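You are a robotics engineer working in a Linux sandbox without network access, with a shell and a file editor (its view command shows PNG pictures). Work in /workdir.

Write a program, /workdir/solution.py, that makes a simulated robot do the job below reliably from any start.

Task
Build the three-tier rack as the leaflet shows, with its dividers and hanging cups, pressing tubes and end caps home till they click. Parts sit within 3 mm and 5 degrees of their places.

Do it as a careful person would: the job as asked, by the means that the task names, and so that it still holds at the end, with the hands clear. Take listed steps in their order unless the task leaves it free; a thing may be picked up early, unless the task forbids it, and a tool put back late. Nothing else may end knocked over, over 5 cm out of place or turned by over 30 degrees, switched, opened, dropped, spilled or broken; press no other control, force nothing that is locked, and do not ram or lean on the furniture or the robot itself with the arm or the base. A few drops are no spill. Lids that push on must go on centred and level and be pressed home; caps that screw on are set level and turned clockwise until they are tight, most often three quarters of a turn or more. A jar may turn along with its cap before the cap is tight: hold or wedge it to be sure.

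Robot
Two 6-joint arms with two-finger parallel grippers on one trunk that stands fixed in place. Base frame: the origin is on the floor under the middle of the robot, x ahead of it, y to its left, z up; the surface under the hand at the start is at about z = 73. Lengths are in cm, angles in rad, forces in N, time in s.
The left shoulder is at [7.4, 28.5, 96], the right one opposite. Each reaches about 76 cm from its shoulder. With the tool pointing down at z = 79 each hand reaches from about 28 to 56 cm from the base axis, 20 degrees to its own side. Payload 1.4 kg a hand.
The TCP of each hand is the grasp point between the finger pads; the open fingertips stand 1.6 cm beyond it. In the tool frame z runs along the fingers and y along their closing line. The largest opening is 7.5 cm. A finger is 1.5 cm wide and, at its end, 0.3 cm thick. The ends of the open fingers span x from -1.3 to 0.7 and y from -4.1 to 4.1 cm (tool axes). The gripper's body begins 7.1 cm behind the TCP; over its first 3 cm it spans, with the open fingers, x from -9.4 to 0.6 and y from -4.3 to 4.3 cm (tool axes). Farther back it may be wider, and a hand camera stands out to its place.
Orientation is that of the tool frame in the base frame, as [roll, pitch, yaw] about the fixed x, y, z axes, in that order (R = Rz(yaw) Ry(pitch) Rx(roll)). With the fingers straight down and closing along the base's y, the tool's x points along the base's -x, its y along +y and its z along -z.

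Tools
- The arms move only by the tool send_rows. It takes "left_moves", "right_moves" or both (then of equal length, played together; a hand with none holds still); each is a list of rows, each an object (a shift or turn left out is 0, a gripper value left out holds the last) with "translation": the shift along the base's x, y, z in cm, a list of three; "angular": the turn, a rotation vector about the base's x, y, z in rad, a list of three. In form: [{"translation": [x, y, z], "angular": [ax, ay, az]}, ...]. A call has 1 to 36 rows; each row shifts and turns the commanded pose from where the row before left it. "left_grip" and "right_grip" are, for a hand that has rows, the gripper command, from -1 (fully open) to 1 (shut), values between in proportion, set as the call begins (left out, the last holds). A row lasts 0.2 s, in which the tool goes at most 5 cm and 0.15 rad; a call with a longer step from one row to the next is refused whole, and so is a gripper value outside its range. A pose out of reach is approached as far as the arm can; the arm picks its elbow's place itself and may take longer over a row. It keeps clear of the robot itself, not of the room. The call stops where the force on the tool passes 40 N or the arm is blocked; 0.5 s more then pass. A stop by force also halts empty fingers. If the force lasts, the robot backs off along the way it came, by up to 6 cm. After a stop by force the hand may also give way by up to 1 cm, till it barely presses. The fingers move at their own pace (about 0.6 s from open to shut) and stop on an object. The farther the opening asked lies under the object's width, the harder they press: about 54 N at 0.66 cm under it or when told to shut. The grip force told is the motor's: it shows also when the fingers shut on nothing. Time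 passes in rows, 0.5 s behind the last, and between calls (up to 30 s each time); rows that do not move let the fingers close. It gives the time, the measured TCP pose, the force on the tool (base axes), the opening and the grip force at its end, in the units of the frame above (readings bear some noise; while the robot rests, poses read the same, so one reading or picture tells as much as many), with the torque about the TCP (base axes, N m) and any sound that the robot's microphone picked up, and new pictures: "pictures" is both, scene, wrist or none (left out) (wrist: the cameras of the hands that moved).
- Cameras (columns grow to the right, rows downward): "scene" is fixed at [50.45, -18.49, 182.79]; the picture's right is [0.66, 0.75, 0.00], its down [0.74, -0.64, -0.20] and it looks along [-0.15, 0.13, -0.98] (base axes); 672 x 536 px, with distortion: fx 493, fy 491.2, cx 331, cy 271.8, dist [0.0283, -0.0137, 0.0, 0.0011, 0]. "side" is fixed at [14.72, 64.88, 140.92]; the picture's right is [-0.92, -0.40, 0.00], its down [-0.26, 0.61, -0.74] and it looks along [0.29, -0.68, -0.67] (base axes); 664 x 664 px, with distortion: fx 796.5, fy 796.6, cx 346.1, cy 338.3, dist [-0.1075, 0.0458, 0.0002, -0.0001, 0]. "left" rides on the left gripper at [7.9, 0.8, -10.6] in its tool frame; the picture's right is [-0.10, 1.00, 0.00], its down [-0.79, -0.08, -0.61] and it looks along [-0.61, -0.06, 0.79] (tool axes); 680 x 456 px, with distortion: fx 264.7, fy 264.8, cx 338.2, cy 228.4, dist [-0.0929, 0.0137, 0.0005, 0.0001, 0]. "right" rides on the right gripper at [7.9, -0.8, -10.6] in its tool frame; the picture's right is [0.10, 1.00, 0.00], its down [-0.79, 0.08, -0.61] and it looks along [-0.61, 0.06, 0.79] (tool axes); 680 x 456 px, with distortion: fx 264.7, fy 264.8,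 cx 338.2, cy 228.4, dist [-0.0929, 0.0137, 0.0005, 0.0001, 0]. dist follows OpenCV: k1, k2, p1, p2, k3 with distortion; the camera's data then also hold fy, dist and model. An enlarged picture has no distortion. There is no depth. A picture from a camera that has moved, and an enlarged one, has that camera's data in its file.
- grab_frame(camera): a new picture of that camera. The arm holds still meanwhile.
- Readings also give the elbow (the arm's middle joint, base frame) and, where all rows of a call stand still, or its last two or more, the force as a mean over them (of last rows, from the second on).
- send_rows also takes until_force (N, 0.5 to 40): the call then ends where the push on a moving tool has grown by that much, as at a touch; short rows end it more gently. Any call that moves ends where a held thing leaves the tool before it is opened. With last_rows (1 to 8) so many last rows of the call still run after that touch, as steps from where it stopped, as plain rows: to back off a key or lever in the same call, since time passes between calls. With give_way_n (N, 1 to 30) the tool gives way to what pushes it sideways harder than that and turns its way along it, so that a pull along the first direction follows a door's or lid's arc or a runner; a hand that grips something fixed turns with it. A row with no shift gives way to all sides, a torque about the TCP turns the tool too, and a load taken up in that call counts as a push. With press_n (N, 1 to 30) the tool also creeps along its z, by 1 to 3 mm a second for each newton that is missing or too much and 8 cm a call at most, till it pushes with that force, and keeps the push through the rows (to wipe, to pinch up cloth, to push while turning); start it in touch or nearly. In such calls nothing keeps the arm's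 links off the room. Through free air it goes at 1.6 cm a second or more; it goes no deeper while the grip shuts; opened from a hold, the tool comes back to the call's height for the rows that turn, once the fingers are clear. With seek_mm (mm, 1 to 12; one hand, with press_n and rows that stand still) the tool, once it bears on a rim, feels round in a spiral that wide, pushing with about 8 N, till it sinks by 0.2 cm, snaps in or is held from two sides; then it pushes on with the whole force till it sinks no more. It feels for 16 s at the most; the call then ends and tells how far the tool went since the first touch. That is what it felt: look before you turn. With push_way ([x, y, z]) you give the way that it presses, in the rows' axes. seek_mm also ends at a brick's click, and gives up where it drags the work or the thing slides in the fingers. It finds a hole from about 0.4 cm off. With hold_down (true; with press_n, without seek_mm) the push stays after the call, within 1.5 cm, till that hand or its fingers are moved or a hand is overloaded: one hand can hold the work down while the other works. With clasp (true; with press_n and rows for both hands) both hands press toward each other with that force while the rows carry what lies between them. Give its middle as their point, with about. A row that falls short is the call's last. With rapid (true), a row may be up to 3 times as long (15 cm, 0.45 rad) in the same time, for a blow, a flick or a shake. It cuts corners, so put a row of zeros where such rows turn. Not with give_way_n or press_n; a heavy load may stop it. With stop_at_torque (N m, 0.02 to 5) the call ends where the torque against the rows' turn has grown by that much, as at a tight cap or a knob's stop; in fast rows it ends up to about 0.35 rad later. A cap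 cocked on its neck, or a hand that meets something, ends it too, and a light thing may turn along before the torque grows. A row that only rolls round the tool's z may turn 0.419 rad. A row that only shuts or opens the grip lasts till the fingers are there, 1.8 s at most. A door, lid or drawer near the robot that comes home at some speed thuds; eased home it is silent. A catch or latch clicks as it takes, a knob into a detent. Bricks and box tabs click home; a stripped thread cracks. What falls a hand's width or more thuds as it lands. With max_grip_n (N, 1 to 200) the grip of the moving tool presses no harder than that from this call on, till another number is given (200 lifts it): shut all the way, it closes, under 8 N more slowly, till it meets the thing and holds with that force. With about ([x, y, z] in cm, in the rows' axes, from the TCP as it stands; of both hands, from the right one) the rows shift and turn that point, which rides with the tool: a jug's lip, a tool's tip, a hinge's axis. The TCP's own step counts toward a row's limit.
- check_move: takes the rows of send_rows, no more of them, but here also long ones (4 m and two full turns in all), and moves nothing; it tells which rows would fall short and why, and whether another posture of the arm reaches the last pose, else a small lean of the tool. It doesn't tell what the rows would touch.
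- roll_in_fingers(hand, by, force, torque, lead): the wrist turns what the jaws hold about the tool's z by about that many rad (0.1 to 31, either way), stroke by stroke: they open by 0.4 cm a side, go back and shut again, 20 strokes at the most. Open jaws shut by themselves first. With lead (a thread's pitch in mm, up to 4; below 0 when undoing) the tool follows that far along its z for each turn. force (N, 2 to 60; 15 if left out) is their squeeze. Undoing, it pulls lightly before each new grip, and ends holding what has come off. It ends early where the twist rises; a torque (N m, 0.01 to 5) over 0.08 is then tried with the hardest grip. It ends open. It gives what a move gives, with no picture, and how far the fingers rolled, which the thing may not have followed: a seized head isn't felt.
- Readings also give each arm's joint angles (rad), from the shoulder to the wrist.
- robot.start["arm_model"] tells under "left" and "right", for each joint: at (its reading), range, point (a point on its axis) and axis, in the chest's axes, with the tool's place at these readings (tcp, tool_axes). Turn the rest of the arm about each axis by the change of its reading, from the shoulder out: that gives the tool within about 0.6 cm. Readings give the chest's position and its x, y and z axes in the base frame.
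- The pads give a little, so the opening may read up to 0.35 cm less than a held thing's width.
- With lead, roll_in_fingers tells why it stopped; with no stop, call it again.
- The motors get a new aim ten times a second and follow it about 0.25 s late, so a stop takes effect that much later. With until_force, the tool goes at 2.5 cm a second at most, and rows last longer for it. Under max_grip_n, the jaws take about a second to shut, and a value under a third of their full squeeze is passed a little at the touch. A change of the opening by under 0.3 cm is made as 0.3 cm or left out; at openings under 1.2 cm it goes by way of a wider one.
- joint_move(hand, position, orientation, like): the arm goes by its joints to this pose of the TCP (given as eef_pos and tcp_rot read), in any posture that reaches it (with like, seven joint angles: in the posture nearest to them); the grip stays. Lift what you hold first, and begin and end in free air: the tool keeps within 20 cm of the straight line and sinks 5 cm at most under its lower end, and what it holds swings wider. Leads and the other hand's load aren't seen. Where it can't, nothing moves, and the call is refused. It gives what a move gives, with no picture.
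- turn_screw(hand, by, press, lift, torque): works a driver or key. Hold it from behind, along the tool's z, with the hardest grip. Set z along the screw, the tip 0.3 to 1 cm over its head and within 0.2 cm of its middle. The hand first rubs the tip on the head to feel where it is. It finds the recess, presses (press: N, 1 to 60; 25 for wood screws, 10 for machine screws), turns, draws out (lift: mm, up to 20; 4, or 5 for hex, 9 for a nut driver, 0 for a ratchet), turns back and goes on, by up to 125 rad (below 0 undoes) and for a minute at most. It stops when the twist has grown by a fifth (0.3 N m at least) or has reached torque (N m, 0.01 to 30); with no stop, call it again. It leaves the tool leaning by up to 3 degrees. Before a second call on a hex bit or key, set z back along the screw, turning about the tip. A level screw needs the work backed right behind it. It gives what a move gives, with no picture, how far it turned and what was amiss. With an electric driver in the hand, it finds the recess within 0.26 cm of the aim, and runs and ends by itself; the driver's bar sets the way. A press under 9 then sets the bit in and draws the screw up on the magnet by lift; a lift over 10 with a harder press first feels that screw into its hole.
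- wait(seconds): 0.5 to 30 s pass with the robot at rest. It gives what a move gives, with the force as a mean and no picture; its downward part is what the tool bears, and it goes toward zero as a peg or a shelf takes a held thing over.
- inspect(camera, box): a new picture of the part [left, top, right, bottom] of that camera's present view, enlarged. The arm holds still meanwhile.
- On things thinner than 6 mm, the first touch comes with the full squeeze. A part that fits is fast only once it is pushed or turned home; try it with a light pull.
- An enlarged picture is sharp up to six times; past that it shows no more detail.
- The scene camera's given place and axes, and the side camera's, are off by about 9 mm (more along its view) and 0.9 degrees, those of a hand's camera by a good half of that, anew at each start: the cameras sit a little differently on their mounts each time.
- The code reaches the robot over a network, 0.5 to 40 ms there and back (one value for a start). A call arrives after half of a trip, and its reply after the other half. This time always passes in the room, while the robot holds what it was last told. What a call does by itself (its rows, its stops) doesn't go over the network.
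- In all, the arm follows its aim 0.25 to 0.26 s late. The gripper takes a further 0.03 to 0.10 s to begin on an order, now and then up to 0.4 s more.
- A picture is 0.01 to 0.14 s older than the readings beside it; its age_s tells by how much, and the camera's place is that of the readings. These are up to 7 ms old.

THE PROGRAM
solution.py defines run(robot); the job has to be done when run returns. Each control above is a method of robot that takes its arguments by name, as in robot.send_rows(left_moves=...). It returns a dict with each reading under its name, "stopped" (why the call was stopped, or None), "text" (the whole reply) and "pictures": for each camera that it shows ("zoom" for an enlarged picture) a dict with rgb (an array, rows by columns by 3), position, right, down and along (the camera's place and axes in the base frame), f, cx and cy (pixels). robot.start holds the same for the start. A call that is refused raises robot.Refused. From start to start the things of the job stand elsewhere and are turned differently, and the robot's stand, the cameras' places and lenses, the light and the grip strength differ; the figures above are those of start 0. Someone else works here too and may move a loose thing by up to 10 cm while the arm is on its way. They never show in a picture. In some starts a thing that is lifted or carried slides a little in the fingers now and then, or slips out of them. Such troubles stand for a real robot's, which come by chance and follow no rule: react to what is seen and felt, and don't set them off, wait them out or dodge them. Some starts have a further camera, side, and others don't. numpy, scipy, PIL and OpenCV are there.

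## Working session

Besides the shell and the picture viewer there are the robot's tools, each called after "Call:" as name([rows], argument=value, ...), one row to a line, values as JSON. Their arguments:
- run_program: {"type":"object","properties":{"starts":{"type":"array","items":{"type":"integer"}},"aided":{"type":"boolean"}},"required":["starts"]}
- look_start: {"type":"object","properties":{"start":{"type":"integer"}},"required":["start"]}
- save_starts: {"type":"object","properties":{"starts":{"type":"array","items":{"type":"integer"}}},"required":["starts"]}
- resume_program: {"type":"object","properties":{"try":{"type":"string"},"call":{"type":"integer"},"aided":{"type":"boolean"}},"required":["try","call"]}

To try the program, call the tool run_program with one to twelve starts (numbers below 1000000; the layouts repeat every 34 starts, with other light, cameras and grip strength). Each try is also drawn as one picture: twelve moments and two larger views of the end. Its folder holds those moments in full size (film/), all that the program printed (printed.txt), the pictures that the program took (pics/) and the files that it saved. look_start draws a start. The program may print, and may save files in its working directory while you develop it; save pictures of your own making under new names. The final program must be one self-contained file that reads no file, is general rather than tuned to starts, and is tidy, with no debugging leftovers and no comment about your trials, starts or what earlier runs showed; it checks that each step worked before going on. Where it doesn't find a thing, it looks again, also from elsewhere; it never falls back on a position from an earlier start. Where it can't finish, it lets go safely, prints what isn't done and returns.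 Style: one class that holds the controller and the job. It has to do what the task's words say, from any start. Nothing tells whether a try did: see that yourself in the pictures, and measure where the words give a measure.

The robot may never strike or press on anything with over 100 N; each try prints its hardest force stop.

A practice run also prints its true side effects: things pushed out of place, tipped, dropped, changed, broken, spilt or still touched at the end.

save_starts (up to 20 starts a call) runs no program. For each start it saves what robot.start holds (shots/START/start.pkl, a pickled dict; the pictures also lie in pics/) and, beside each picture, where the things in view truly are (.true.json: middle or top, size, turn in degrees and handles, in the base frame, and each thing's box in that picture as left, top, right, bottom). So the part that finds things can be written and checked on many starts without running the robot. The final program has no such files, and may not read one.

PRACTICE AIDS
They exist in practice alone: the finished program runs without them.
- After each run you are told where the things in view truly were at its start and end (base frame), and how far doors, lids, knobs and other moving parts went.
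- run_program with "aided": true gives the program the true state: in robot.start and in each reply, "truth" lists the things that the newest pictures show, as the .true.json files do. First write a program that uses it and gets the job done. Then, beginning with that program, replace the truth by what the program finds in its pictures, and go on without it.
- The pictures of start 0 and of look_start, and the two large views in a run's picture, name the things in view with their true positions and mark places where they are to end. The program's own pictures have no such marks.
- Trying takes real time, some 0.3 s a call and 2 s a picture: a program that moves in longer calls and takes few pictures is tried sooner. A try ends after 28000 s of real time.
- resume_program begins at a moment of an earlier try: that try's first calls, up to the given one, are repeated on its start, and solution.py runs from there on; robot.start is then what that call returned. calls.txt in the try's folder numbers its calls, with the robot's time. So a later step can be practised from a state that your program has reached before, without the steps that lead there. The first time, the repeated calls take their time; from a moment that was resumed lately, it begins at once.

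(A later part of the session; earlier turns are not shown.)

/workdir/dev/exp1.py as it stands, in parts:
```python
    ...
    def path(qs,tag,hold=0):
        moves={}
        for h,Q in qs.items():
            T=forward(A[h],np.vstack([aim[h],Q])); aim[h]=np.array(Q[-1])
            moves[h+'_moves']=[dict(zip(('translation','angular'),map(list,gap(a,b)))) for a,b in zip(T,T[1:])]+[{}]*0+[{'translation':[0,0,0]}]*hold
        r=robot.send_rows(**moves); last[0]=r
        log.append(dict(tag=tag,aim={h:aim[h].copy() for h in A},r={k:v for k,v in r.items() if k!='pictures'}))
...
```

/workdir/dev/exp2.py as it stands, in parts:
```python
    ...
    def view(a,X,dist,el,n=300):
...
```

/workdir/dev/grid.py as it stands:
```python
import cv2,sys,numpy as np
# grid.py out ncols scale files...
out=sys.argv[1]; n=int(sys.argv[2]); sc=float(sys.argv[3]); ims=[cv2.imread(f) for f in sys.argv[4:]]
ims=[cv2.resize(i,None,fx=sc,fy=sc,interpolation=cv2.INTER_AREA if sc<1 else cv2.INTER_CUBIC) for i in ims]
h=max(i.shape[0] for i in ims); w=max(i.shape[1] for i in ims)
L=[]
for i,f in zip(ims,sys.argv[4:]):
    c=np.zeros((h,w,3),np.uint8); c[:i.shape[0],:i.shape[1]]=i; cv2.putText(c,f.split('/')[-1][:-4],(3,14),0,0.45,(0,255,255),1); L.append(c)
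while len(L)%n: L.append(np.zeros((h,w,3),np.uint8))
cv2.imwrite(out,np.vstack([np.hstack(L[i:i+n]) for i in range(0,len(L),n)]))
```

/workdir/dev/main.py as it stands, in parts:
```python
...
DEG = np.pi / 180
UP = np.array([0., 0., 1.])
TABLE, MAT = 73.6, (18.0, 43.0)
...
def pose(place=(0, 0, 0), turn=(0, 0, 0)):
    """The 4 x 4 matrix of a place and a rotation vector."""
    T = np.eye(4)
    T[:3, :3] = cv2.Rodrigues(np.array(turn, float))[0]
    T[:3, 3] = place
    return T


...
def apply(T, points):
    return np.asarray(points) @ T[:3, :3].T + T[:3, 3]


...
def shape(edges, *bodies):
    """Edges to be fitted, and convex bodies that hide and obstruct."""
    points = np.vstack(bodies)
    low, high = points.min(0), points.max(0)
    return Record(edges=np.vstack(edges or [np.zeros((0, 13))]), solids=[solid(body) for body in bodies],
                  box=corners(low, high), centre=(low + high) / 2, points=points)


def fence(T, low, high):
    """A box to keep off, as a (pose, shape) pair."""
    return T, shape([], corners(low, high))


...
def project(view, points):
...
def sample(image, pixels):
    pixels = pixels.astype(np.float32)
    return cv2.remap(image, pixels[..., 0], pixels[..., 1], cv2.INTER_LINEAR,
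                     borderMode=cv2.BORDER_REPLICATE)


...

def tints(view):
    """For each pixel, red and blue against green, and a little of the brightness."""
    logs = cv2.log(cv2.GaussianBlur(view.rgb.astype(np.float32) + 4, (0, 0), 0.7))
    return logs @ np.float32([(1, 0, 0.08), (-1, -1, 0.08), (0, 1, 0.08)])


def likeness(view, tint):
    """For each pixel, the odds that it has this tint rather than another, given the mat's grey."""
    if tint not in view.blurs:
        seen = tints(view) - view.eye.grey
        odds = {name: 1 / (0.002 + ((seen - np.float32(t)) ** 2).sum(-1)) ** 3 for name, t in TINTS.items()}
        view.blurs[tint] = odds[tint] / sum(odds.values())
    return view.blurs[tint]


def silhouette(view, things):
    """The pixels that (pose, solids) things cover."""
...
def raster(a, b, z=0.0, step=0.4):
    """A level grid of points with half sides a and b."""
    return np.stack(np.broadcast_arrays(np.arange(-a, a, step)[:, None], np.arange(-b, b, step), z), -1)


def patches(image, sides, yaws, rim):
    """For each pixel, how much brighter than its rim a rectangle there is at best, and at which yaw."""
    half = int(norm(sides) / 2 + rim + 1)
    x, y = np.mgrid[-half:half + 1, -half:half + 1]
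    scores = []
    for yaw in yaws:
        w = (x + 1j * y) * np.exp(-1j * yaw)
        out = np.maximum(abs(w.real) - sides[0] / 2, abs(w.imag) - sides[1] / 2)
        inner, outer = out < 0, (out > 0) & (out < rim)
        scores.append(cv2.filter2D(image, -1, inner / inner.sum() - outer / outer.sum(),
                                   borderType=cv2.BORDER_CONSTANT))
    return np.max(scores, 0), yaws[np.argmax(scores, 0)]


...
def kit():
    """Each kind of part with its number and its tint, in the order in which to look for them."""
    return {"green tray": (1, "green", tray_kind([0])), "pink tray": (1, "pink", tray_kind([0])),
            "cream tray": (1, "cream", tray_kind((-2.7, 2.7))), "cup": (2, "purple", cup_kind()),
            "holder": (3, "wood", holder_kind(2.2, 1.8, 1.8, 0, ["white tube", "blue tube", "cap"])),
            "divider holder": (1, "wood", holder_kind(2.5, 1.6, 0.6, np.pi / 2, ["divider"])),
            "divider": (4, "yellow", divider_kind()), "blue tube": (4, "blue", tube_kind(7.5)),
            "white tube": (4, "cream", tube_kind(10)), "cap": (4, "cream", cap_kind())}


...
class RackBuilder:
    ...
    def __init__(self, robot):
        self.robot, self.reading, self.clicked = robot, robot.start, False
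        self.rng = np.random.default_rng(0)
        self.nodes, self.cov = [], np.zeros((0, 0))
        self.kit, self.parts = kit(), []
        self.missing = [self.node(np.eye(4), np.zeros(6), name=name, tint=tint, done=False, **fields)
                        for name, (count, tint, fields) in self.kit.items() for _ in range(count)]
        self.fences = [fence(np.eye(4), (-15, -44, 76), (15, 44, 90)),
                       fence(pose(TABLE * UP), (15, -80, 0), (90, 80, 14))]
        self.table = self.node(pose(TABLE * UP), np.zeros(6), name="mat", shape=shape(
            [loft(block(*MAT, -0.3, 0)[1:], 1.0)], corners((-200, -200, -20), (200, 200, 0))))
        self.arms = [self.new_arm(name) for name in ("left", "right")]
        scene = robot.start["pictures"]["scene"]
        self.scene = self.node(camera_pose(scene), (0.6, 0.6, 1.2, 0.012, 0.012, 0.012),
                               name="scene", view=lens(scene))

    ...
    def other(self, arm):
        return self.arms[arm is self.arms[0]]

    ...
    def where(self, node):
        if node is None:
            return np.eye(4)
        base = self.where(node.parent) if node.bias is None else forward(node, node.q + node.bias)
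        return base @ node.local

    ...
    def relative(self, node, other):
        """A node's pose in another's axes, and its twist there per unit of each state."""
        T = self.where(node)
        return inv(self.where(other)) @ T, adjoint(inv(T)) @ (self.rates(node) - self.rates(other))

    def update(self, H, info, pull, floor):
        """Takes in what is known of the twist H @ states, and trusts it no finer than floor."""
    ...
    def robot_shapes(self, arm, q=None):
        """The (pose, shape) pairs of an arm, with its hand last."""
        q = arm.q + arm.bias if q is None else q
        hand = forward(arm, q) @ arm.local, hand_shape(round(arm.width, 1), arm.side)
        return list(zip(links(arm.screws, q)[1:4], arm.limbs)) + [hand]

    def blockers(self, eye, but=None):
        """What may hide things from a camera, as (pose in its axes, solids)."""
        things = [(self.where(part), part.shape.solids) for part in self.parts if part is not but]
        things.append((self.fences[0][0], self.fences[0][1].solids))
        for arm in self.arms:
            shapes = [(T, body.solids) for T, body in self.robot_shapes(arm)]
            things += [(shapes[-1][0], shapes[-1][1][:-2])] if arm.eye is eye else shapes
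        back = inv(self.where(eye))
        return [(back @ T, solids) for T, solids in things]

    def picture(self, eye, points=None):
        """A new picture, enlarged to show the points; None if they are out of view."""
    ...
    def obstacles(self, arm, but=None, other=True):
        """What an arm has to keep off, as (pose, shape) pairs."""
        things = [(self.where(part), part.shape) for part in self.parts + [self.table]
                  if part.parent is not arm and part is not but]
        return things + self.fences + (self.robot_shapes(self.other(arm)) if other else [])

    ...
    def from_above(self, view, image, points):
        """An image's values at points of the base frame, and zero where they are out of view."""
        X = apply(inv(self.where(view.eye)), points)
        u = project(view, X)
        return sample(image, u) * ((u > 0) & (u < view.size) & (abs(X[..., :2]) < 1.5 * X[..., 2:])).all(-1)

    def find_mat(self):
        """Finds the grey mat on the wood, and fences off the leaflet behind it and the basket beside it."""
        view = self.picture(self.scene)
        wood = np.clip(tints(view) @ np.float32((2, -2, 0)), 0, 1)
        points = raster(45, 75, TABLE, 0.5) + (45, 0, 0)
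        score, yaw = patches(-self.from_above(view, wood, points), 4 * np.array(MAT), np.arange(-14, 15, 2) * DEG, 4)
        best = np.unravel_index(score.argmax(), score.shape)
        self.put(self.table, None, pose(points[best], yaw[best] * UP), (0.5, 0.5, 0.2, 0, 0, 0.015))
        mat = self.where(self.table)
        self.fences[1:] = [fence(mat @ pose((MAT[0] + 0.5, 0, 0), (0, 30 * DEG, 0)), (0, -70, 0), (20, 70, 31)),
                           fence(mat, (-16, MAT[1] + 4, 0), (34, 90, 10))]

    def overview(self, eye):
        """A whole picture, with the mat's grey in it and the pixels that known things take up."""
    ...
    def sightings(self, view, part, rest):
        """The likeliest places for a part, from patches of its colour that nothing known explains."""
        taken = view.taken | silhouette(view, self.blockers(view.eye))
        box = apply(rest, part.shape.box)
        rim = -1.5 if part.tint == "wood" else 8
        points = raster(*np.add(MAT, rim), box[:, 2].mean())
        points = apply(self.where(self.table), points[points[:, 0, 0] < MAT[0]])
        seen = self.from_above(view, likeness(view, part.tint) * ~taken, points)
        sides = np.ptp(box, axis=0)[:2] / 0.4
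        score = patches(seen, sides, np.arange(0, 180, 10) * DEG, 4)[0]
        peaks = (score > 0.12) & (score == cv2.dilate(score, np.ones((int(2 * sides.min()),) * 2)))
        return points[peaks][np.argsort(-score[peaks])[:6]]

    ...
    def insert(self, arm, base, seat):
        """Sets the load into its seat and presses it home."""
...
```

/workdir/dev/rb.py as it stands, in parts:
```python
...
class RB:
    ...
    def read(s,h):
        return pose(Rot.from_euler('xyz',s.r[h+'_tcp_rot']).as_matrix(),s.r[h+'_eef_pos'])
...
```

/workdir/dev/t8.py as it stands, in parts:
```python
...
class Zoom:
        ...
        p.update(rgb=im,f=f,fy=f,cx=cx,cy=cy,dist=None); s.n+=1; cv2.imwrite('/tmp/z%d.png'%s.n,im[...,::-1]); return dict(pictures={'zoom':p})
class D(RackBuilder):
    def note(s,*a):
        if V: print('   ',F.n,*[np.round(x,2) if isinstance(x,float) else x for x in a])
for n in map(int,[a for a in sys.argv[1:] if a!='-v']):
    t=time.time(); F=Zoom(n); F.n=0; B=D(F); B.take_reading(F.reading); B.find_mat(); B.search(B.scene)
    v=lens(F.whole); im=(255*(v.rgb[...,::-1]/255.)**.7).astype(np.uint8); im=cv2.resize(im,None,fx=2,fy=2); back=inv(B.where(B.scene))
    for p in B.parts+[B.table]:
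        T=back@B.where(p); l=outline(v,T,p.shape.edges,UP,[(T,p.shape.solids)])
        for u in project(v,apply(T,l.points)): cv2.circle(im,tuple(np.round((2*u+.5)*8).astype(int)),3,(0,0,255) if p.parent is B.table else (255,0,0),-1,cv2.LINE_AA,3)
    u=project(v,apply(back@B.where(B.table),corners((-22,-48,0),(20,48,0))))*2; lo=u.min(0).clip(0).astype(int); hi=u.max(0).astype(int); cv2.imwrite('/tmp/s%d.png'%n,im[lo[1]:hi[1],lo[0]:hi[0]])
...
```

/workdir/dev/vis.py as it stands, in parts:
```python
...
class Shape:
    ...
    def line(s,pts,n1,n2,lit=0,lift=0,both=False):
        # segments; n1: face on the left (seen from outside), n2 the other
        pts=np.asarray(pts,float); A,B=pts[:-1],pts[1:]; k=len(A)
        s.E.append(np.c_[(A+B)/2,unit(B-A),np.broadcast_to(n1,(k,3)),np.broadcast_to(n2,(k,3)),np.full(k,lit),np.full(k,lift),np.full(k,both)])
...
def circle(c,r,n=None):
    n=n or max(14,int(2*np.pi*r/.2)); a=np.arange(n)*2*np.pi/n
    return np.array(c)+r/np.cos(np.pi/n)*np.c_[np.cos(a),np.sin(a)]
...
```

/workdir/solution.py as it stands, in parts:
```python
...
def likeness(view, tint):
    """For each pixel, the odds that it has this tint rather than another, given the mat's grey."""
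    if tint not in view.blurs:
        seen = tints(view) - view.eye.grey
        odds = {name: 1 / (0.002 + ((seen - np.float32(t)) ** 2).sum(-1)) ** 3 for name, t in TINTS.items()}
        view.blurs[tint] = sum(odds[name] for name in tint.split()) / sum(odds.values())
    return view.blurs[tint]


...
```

View /workdir/dev/g.png

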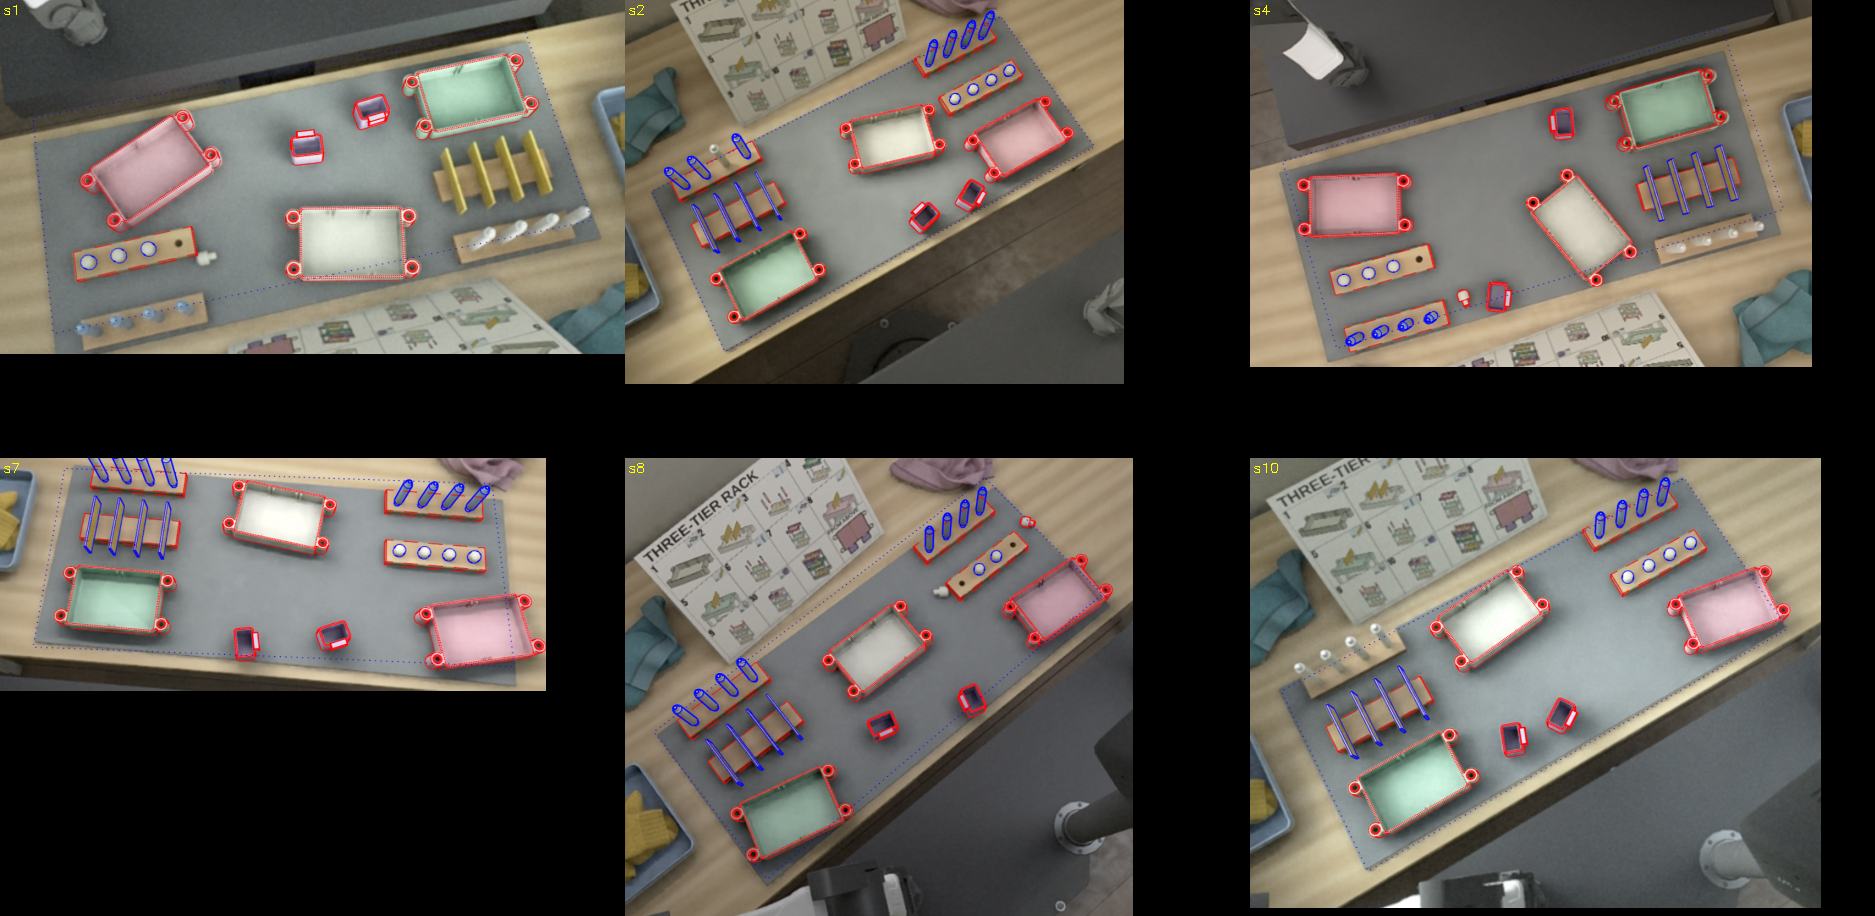

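```bash
cd /workdir && sed -i 's/inner, outer = out < 0, (out > 0) & (out < rim)/inner, outer = (out < 0) \& (out > -rim), (out > 0) \& (out < rim)/' dev/src/b_vis.py && cat >> dev/t8.py <<'E'
    if '-v' in sys.argv:
        vw=B.overview(B.scene); tt=tints(vw)-B.scene.grey; o={}
        for p in B.parts:
            m=silhouette(vw,[(back@B.where(p),p.shape.solids)])&~silhouette(vw,[(back@B.where(c),c.shape.solids) for c in B.parts if c.parent is p])
            o.setdefault(p.name,[]).append(tt[cv2.erode(m.astype(np.uint8),None)>0] if p.name!='divider' else tt[m])
        print('  T',n,B.scene.grey,*['%s %s'%(k,np.median(np.vstack(x),0)) for k,x in o.items() if k in('holder','blue tube','white tube','cap','cream tray','cup')])
E
cat dev/src/*.py > dev/main.py; (python3 dev/t8.py 0 1 2 3 4 5 -v > /tmp/o1.txt & python3 dev/t8.py 6 7 8 9 10 11 -v > /tmp/o2.txt; wait); cat /tmp/o1.txt /tmp/o2.txt > /tmp/o.txt; grep -v '^ ' /tmp/o.txt; grep '^  T' /tmp/o.txt | tr -s ' '; python3 dev/grid.py dev/g.png 3 0.55 /tmp/s1.png /tmp/s2.png /tmp/s4.png /tmp/s7.png /tmp/s8.png /tmp/s10.png
```

```text
0 10s 14 missing [] loose [] cupyaw [0, 0]
1 16s 24 missing ['divider holder', 'divider', 'divider', 'divider', 'divider', 'cap'] loose [] cupyaw [1, 1]
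2 10s 15 missing [] loose [] cupyaw [-1, -1]
3 10s 14 missing [] loose ['cap'] cupyaw [0, 0]
4 20s 27 missing ['holder', 'blue tube', 'blue tube', 'blue tube', 'blue tube', 'white tube', 'white tube', 'white tube', 'white tube', 'holder'] loose ['cap'] cupyaw [0, 0]
5 9s 14 missing [] loose ['cap'] cupyaw [1, 0]
6 10s 14 missing [] loose [] cupyaw [-1, -1]
7 13s 19 missing [] loose [] cupyaw [0, 0]
8 14s 23 missing ['cap'] loose ['cap'] cupyaw [1, 0]
9 11s 15 missing ['blue tube', 'blue tube'] loose [] cupyaw [0, 0]
10 14s 22 missing ['white tube', 'white tube', 'white tube', 'white tube', 'holder'] loose [] cupyaw [0, 0]
11 12s 19 missing [] loose [] cupyaw [-1, -1]
 T 0 [ 0.01 -0.02 1.21] cream tray [ 0.03 -0.07 0.08] cup [ 0.14 0.21 -0.05] holder [ 0.23 -0.3 -0.05] cap [ 0.04 -0.08 0.08] blue tube [-0.09 0.13 -0.05] white tube [ 0.08 -0.08 -0.03]
 T 1 [-0.08 -0.02 1.09] cream tray [ 0.04 -0.08 0.17] cup [0.13 0.18 0.12] holder [ 0.24 -0.31 0.03] cap [ 0.05 -0.09 0.13] blue tube [-0.06 0.1 0.01] white tube [ 0.07 -0.07 0.1 ]
 T 2 [-0.03 -0.07 1.13] cream tray [ 0.03 -0.06 0.12] cup [ 0.16 0.25 -0.08] holder [ 0.24 -0.32 -0.03] white tube [ 0.09 -0.19 -0.06] cap [ 0.06 -0.1 0.1 ] blue tube [-0.1 0.1 -0.1]
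 T 3 [-0.03 -0.03 1.15] cream tray [ 0.03 -0.06 0.13] cup [ 0.15 0.25 -0.1 ] holder [ 0.22 -0.3 0.03] white tube [ 0.07 -0.11 0.04] cap [ 0.04 -0.08 0.13] blue tube [-0.08 0.07 -0.04]
 T 4 [ 0. -0.03 1.09] cream tray [ 0.04 -0.09 0.14] cup [ 0.15 0.23 -0.02] holder [ 0.23 -0.31 0.08] cap [ 0.04 -0.09 0.15]
 T 5 [-0.01 -0.01 1.1 ] cream tray [ 0.04 -0.09 0.12] cup [ 0.16 0.28 -0.1 ] holder [ 0.24 -0.33 0.02] cap [ 0.04 -0.1 0.15] blue tube [-0.1 0.1 -0.04] white tube [ 0.08 -0.14 -0. ]
 T 6 [-0.02 -0.01 1.11] cream tray [ 0.03 -0.07 0.15] cup [ 0.16 0.26 -0.09] holder [ 0.22 -0.28 0.05] cap [ 0.04 -0.09 0.15] blue tube [-0.02 0.06 0.01] white tube [ 0.08 -0.11 0.04]
 T 7 [-0.04 0.01 1.16] cream tray [ 0.04 -0.07 0.13] cup [ 0.14 0.24 -0.1 ] holder [ 0.23 -0.29 0.02] cap [ 0.05 -0.11 0.13] white tube [ 0.08 -0.15 -0.02] blue tube [-0.1 0.08 -0.07]
 T 8 [-0.02 0.03 1.06] cream tray [ 0.03 -0.08 0.14] cup [ 0.16 0.29 -0.11] holder [ 0.24 -0.31 0.04] cap [ 0.04 -0.11 0.15] blue tube [-0.09 0.08 -0.04] white tube [ 0.07 -0.13 0.01]
 T 9 [-0.12 0.01 1.17] cream tray [ 0.04 -0.05 0.13] cup [ 0.12 0.2 -0.05] holder [ 0.2 -0.27 0.04] cap [ 0.06 -0.08 0.13] blue tube [-0.05 0.06 -0.05] white tube [ 0.08 -0.11 0.02]
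 T 10 [-0.09 0.01 1.14] cream tray [ 0.04 -0.08 0.13] cup [ 0.14 0.25 -0.1 ] holder [ 0.23 -0.3 0. ] cap [ 0.06 -0.1 0.14] blue tube [-0.11 0.11 -0.05]
 T 11 [-0.02 0.02 1.05] cream tray [ 0.04 -0.09 0.15] cup [ 0.15 0.26 -0.05] holder [ 0.24 -0.32 0.04] cap [ 0.05 -0.12 0.16] white tube [ 0.06 -0.11 0.06] blue tube [-0.12 0.11 -0.01]
```

```bash
cd /workdir && python3 - <<'E'
s=open('dev/src/b_vis.py').read()
a,b=s.index('TINTS = '),s.index('def tints')
s=s[:a]+'''TINTS = {"mat": (0, 0, 0), "shade": (0, 0, -0.12), "wood": (0.23, -0.3, 0.02), "cream": (0.04, -0.08, 0.13),
         "white": (0.08, -0.12, 0.02), "green": (-0.23, -0.16, 0.04), "pink": (0.33, 0.05, 0.08),
         "yellow": (0.22, -0.62, -0.02), "blue": (-0.1, 0.1, -0.03), "purple": (0.15, 0.24, -0.05)}


'''+s[b:]
s=s.replace('view.blurs[tint] = odds[tint] / sum','view.blurs[tint] = sum(odds[name] for name in tint.split()) / sum')
open('dev/src/b_vis.py','w').write(s)
s=open('dev/src/d_parts.py').read()
s=s.replace('"cream", tray','"cream white", tray').replace('"cream", tube','"cream white", tube')
open('dev/src/d_parts.py','w').write(s)
E
cat dev/src/*.py > dev/main.py; python3 dev/t8.py 4 -v | sed -n '6,16p'; cp /tmp/z8.png /tmp/a1.png;  python3 dev/t8.py 1 -v | sed -n '12,24p'; python3 dev/grid.py dev/g.png 2 0.8 /tmp/s1.png /tmp/s4.png /tmp/z12.png /tmp/a1.png
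```

```text
    6 locate holder [ 44.16 -36.61  74.46] 0.85 0.7 [ 1.53 -0.36 -0.1  -0.24]
    7 unpack white tube [ 0.11  0.16  0.18 -0.35]
    7 unpack blue tube [-0.37 -0.4  -0.34 -0.41]
    7 unpack cap [ 1.08  0.98  1.16 -0.45]
    8 locate holder [43.06 19.43 74.46] 0.4 0.16 [ 0.55 -0.05 -0.13 -0.19]
    9 locate holder [21.25 12.89 74.46] 0.44 -0.14 [ 0.3  -0.52  0.09 -0.58]
    10 locate holder [ 19.68 -39.09  74.46] 0.35 -0.27 [-0.3   0.04  0.08 -0.49]
    11 locate holder [18.82 -1.44 74.46] 0.48 -0.21 [-0.22  0.28  0.26 -0.57]
    12 locate holder [19.04 -7.45 74.46] 0.5 -0.21 [-0.01  0.28  0.26 -0.49]
    13 locate holder [ 19.51 -31.48  74.46] 0.43 -0.22 [-0.24 -0.26  0.21 -0.55]
    14 locate divider holder [43.06 19.43 74.36] 0.97 0.17 [ 1.14 -0.11 -0.34 -0.12]
    10 locate holder [18.51 17.32 74.53] 0.3 -0.11 [-0.32  0.19 -0.01 -0.42]
    11 locate holder [19.04  6.13 74.53] 0.28 -0.69 [-0.41 -0.47 -0.62 -0.4 ]
    12 locate holder [42.82 24.81 74.53] 0.53 -0.2 [ 0.16 -0.31 -0.34  0.33]
    13 locate holder [42.88 20.41 74.53] 0.23 -0.25 [-0.28 -0.01 -0.32 -0.51]
    14 locate divider holder [ 19.93 -34.67  74.43] 0.22 -0.02 [ 0.19 -0.27 -0.33 -0.37]
    15 locate divider holder [18.12 16.91 74.43] 0.23 -0.14 [-0.35  0.09 -0.26 -0.43]
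    16 locate divider holder [20.75 30.55 74.43] 0.4 -0.35 [-0.06  0.06 -0.53 -0.48]
    17 locate divider holder [18.74 -1.48 74.43] 0.57 -0.97 [-0.4  -0.58 -0.74 -0.66]
    18 locate divider holder [42.42 24.81 74.43] 0.81 -0.18 [ 0.63 -0.05 -0.3   0.63]
    19 unpack divider [1.3  1.32 1.38 1.39]
    20 locate blue tube [46.29 48.62 74.43] 0.41 0.54 [0.86 0.94 0.37 0.31]
    21 locate blue tube [38.3  48.08 74.43] 0.23 0.12 [ 0.33  0.34 -0.24  0.13]
    22 locate white tube [51.33 35.1  74.43] 0.37 0.43 [0.77 0.8  0.38 0.72]
```

View /workdir/dev/g.png

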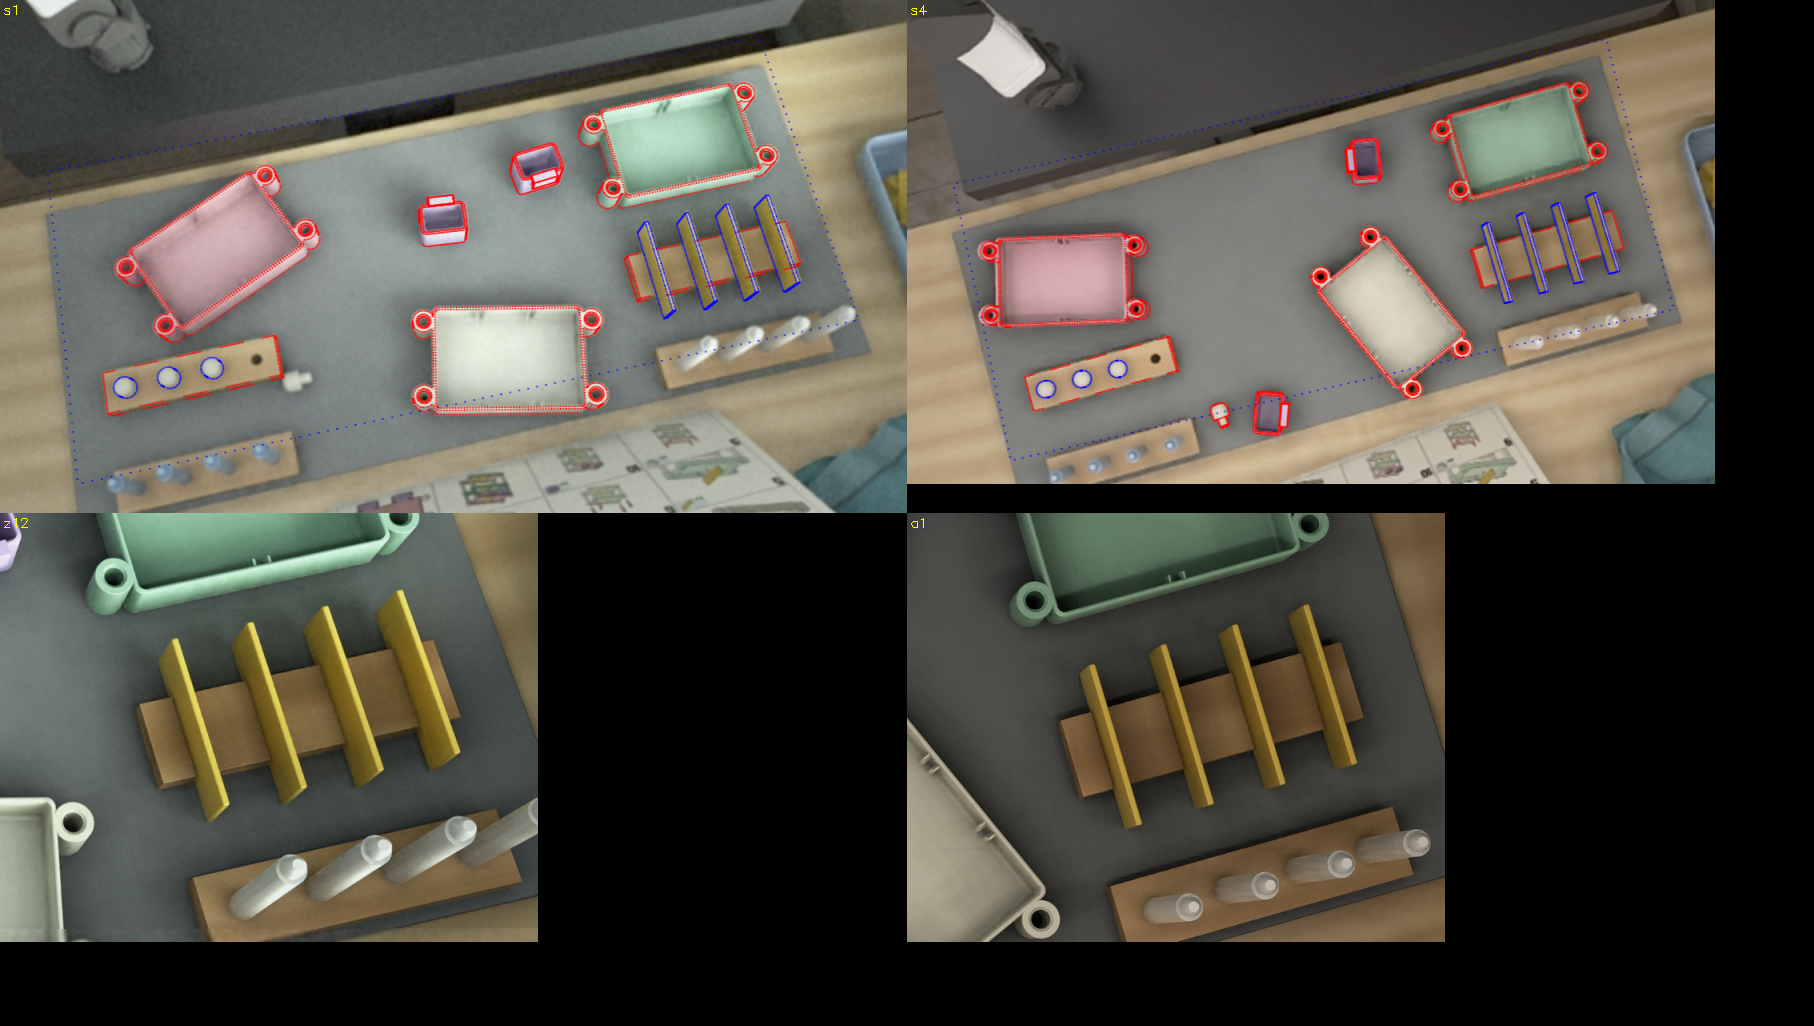

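```bash
cd /workdir && cat > /tmp/w.py <<'E'
import sys; sys.argv=['x']; sys.path.insert(0,'/workdir/dev'); from t8 import *
ims=[]
for n in (1,4,7,8,9,10):
    F=Zoom(n); B=D(F); v=B.picture(B.scene); wood=np.clip(tints(v)@np.float32((2,-2,0)),0,1); pts=raster(45,75,TABLE,.5)+(45,0,0)
    ims.append(np.r_[np.repeat(255*B.from_above(v,wood,pts)[...,None],3,2),sample(v.rgb[...,::-1],project(v,apply(inv(B.where(B.scene)),pts)))])
cv2.imwrite('/workdir/dev/g.png',np.hstack(ims).astype(np.uint8))
E
python3 /tmp/w.py
```

```text
(no output)
```

View /workdir/dev/g.png

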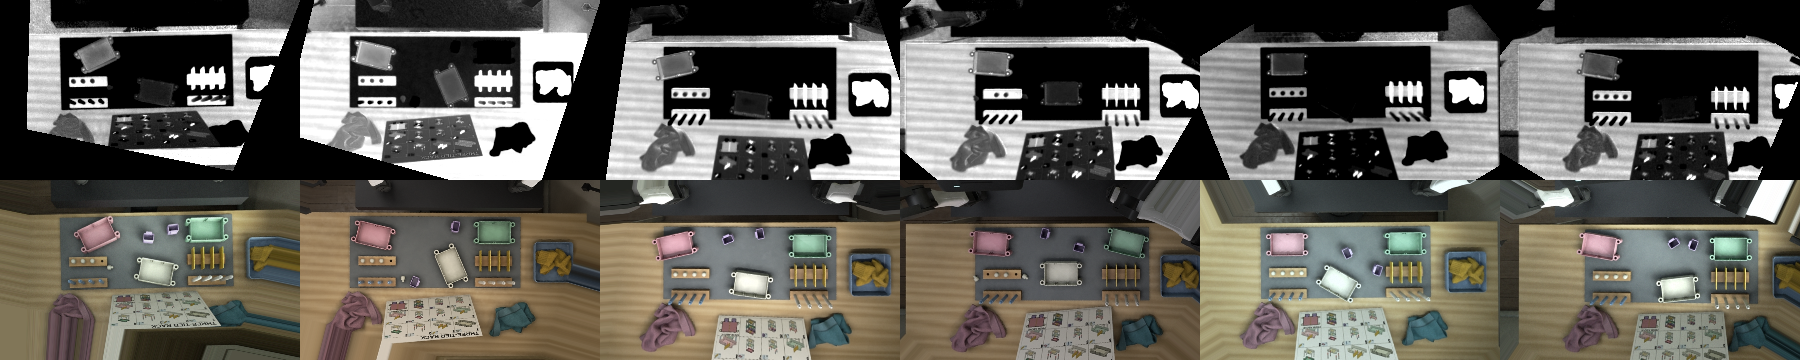

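```bash
cd /workdir && python3 - <<'E'
s=open('dev/src/f_find.py').read()
s=s.replace('''(0.5, 0.5, 0.2, 0, 0, 0.015))
''','''(20, 20, 0.2, 0, 0, 0.3))
        self.update(self.relative(self.table, self.scene)[1], np.diag((10, 10, 0, 0, 0, 1e4)), np.zeros(6), 0)
''')
# fences ride with the mat
s=s.replace('''        mat = self.where(self.table)
        self.fences[1:] = [fence(mat @ pose((MAT[0] + 0.5, 0, 0), (0, 30 * DEG, 0)), (0, -70, 0), (20, 70, 31)),
                           fence(mat, (-16, MAT[1] + 4, 0), (34, 90, 10))]
''','''        self.fences = [fence(pose((MAT[0] + 0.5, 0, 0), (0, 30 * DEG, 0)), (0, -70, 0), (20, 70, 31)),
                       fence(np.eye(4), (-16, MAT[1] + 4, 0), (34, 90, 10))]
''')
open('dev/src/f_find.py','w').write(s)
s=open('dev/src/e_core.py').read()
s=s.replace('''        self.fences = [fence(np.eye(4), (-15, -44, 76), (15, 44, 90)),
                       fence(pose(TABLE * UP), (15, -80, 0), (90, 80, 14))]
''','''        self.deck = fence(np.eye(4), (-15, -44, 76), (15, 44, 90))
        self.fences = [fence(np.eye(4), (15, -80, 0), (90, 80, 14))]
''')
s=s.replace('things.append((self.fences[0][0], self.fences[0][1].solids))','things.append((self.deck[0], self.deck[1].solids))')
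s=s.replace('''        return things + self.fences + (self.robot_shapes(self.other(arm)) if other else [])''','''        things += [self.deck] + [(self.where(self.table) @ T, body) for T, body in self.fences]
        return things + (self.robot_shapes(self.other(arm)) if other else [])''')
open('dev/src/e_core.py','w').write(s)
E
cat > /tmp/all.sh <<'E'
cd /workdir; cat dev/src/*.py > dev/main.py; (python3 dev/t8.py 0 1 2 3 4 5 -v > /tmp/o1.txt & python3 dev/t8.py 6 7 8 9 10 11 -v > /tmp/o2.txt; wait); cat /tmp/o1.txt /tmp/o2.txt > /tmp/o.txt; grep -v '^ ' /tmp/o.txt;  awk '/locate/{print}' /tmp/o.txt | sed 's/\[[^]]*\]//g' | awk '{q=$(NF-1); s=$NF; if (q<0.72 || s<0.3) printf "%s;", $0}' | tr -s ' ' | sed 's/locate//g'
E
bash /tmp/all.sh
```

```text
0 10s 13 missing [] loose [] cupyaw [0, 0]
1 11s 17 missing ['cap'] loose [] cupyaw [1, 1]
2 8s 13 missing [] loose [] cupyaw [0, 0]
3 9s 14 missing [] loose ['cap'] cupyaw [0, 0]
4 10s 14 missing [] loose ['cap'] cupyaw [0, 0]
5 9s 14 missing [] loose ['cap'] cupyaw [0, 0]
6 9s 13 missing [] loose [] cupyaw [0, 0]
7 9s 13 missing [] loose [] cupyaw [0, 0]
8 11s 18 missing ['cap'] loose ['cap'] cupyaw [0, 0]
9 9s 13 missing [] loose [] cupyaw [0, 0]
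10 10s 15 missing [] loose [] cupyaw [0, 0]
11 9s 15 missing [] loose [] cupyaw [0, 0]
 12  divider holder 0.81 0.19 ; 4  cup 0.69 0.33 ; 5  cup 0.65 0.18 ; 8  holder 0.59 0.33 ; 10  holder 0.76 0.23 ; 12  divider holder 0.8 -0.19 ; 14  cap 0.35 0.62 ; 15  cap 0.13 -0.76 ; 16  cap 0.3 -0.89 ; 17  cap 0.13 -0.89 ; 5  cup 0.66 0.52 ; 10  holder 0.76 0.26 ; 12  divider holder 0.96 0.17 ; 14  cap 0.84 0.28 ; 5  cup 0.68 0.65 ; 6  holder 0.64 0.61 ; 10  holder 0.71 0.4 ; 8  holder 0.64 0.5 ; 12  holder 0.7 0.31 ; 16  cap 0.35 0.54 ; 18  cap 0.38 0.54 ; 12  divider holder 0.78 0.21 ; 10  holder 0.66 0.55 ; 5  cup 0.56 0.72 ; 8  holder 0.71 0.33 ; 10  holder 0.54 0.53 ;
```

```bash
cd /workdir && sed -i 's/"divider holder": (1, "wood"/"divider holder": (1, "wood yellow"/' dev/src/d_parts.py && sed -i 's/rim = -1.5 if part.tint == "wood" else 8/rim = -1.5 if "wood" in part.tint else 8/' dev/src/f_find.py && python3 - <<'E'
s=open('dev/t8.py').read()
s=s.replace("class D(RackBuilder):\n","""class D(RackBuilder):
    def fit(s,view,part,*a):
        f=super().fit(view,part,*a)
        if f:
            im=view.rgb[...,::-1].copy()
            for p,ok in zip(project(view,apply(f.T,f.line.points)),f.found): cv2.circle(im,tuple(np.round(p*8).astype(int)),8,(0,255,0) if ok else (0,0,255),-1,cv2.LINE_AA,3)
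            view.k=getattr(view,'k',0)+1; u=project(view,apply(f.T,part.shape.centre)).astype(int).clip(130,view.size-130); cv2.imwrite('/tmp/f%d_%d_%d.png'%(n,F.n,view.k),im[u[1]-130:u[1]+130,u[0]-130:u[0]+130])
        return f
""")
open('dev/t8.py','w').write(s)
E
cat dev/src/*.py > dev/main.py; python3 dev/t8.py 1 8 11 -v | grep -E 'locate (cap|cup)|^[0-9]'; python3 dev/grid.py dev/g.png 4 1.2 /tmp/f1_14_?.png /tmp/f8_16_?.png /tmp/f11_5_?.png
```

```text
    4 locate cup [25.78 10.74 76.02] 0.69 0.33 [0.99 0.45 0.99 0.27]
    5 locate cup [29.12 -0.86 76.02] 0.65 0.18 [0.82 0.7  0.83 0.72]
    14 locate cap [ 44.12 -19.59  74.65] 0.35 0.62 [0.96 0.92 0.81 0.74]
    15 locate cap [19.86 -3.18 74.65] 0.14 -0.76 [-0.73 -0.61 -0.74 -0.61]
    16 locate cap [18.77 39.61 74.65] 0.29 -0.89 [-0.67 -0.61 -0.59]
    17 locate cap [25.35  3.31 74.65] 0.08 -0.86 [-0.74 -0.78 -0.88 -0.79]
1 11s 17 missing ['cap'] loose [] cupyaw [1, 1]
    4 locate cup [32.31 13.95 76.05] 0.87 0.68 [1.48 1.13 0.71 1.47]
    5 locate cup [25.6  -2.57 76.05] 0.89 0.68 [1.52 0.7  1.52 0.55]
    16 locate cap [ 47.02 -12.88  74.68] 0.35 0.55 [0.85 0.53 0.89 0.84]
    17 locate cap [ 47.99 -37.27  74.68] 0.77 0.52 [1.26 1.26 1.26 0.36]
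    18 locate cap [ 47.03 -12.87  74.68] 0.37 0.53 [0.85 0.56 0.89 0.83]
8 11s 18 missing ['cap'] loose ['cap'] cupyaw [0, 0]
    4 locate cup [32.4  -9.61 76.  ] 0.79 0.74 [1.53 1.3  1.53 1.28]
    5 locate cup [ 43.98 -18.32  76.  ] 0.56 0.72 [1.22 0.93 0.75 0.55]
11 9s 15 missing [] loose [] cupyaw [0, 0]
```

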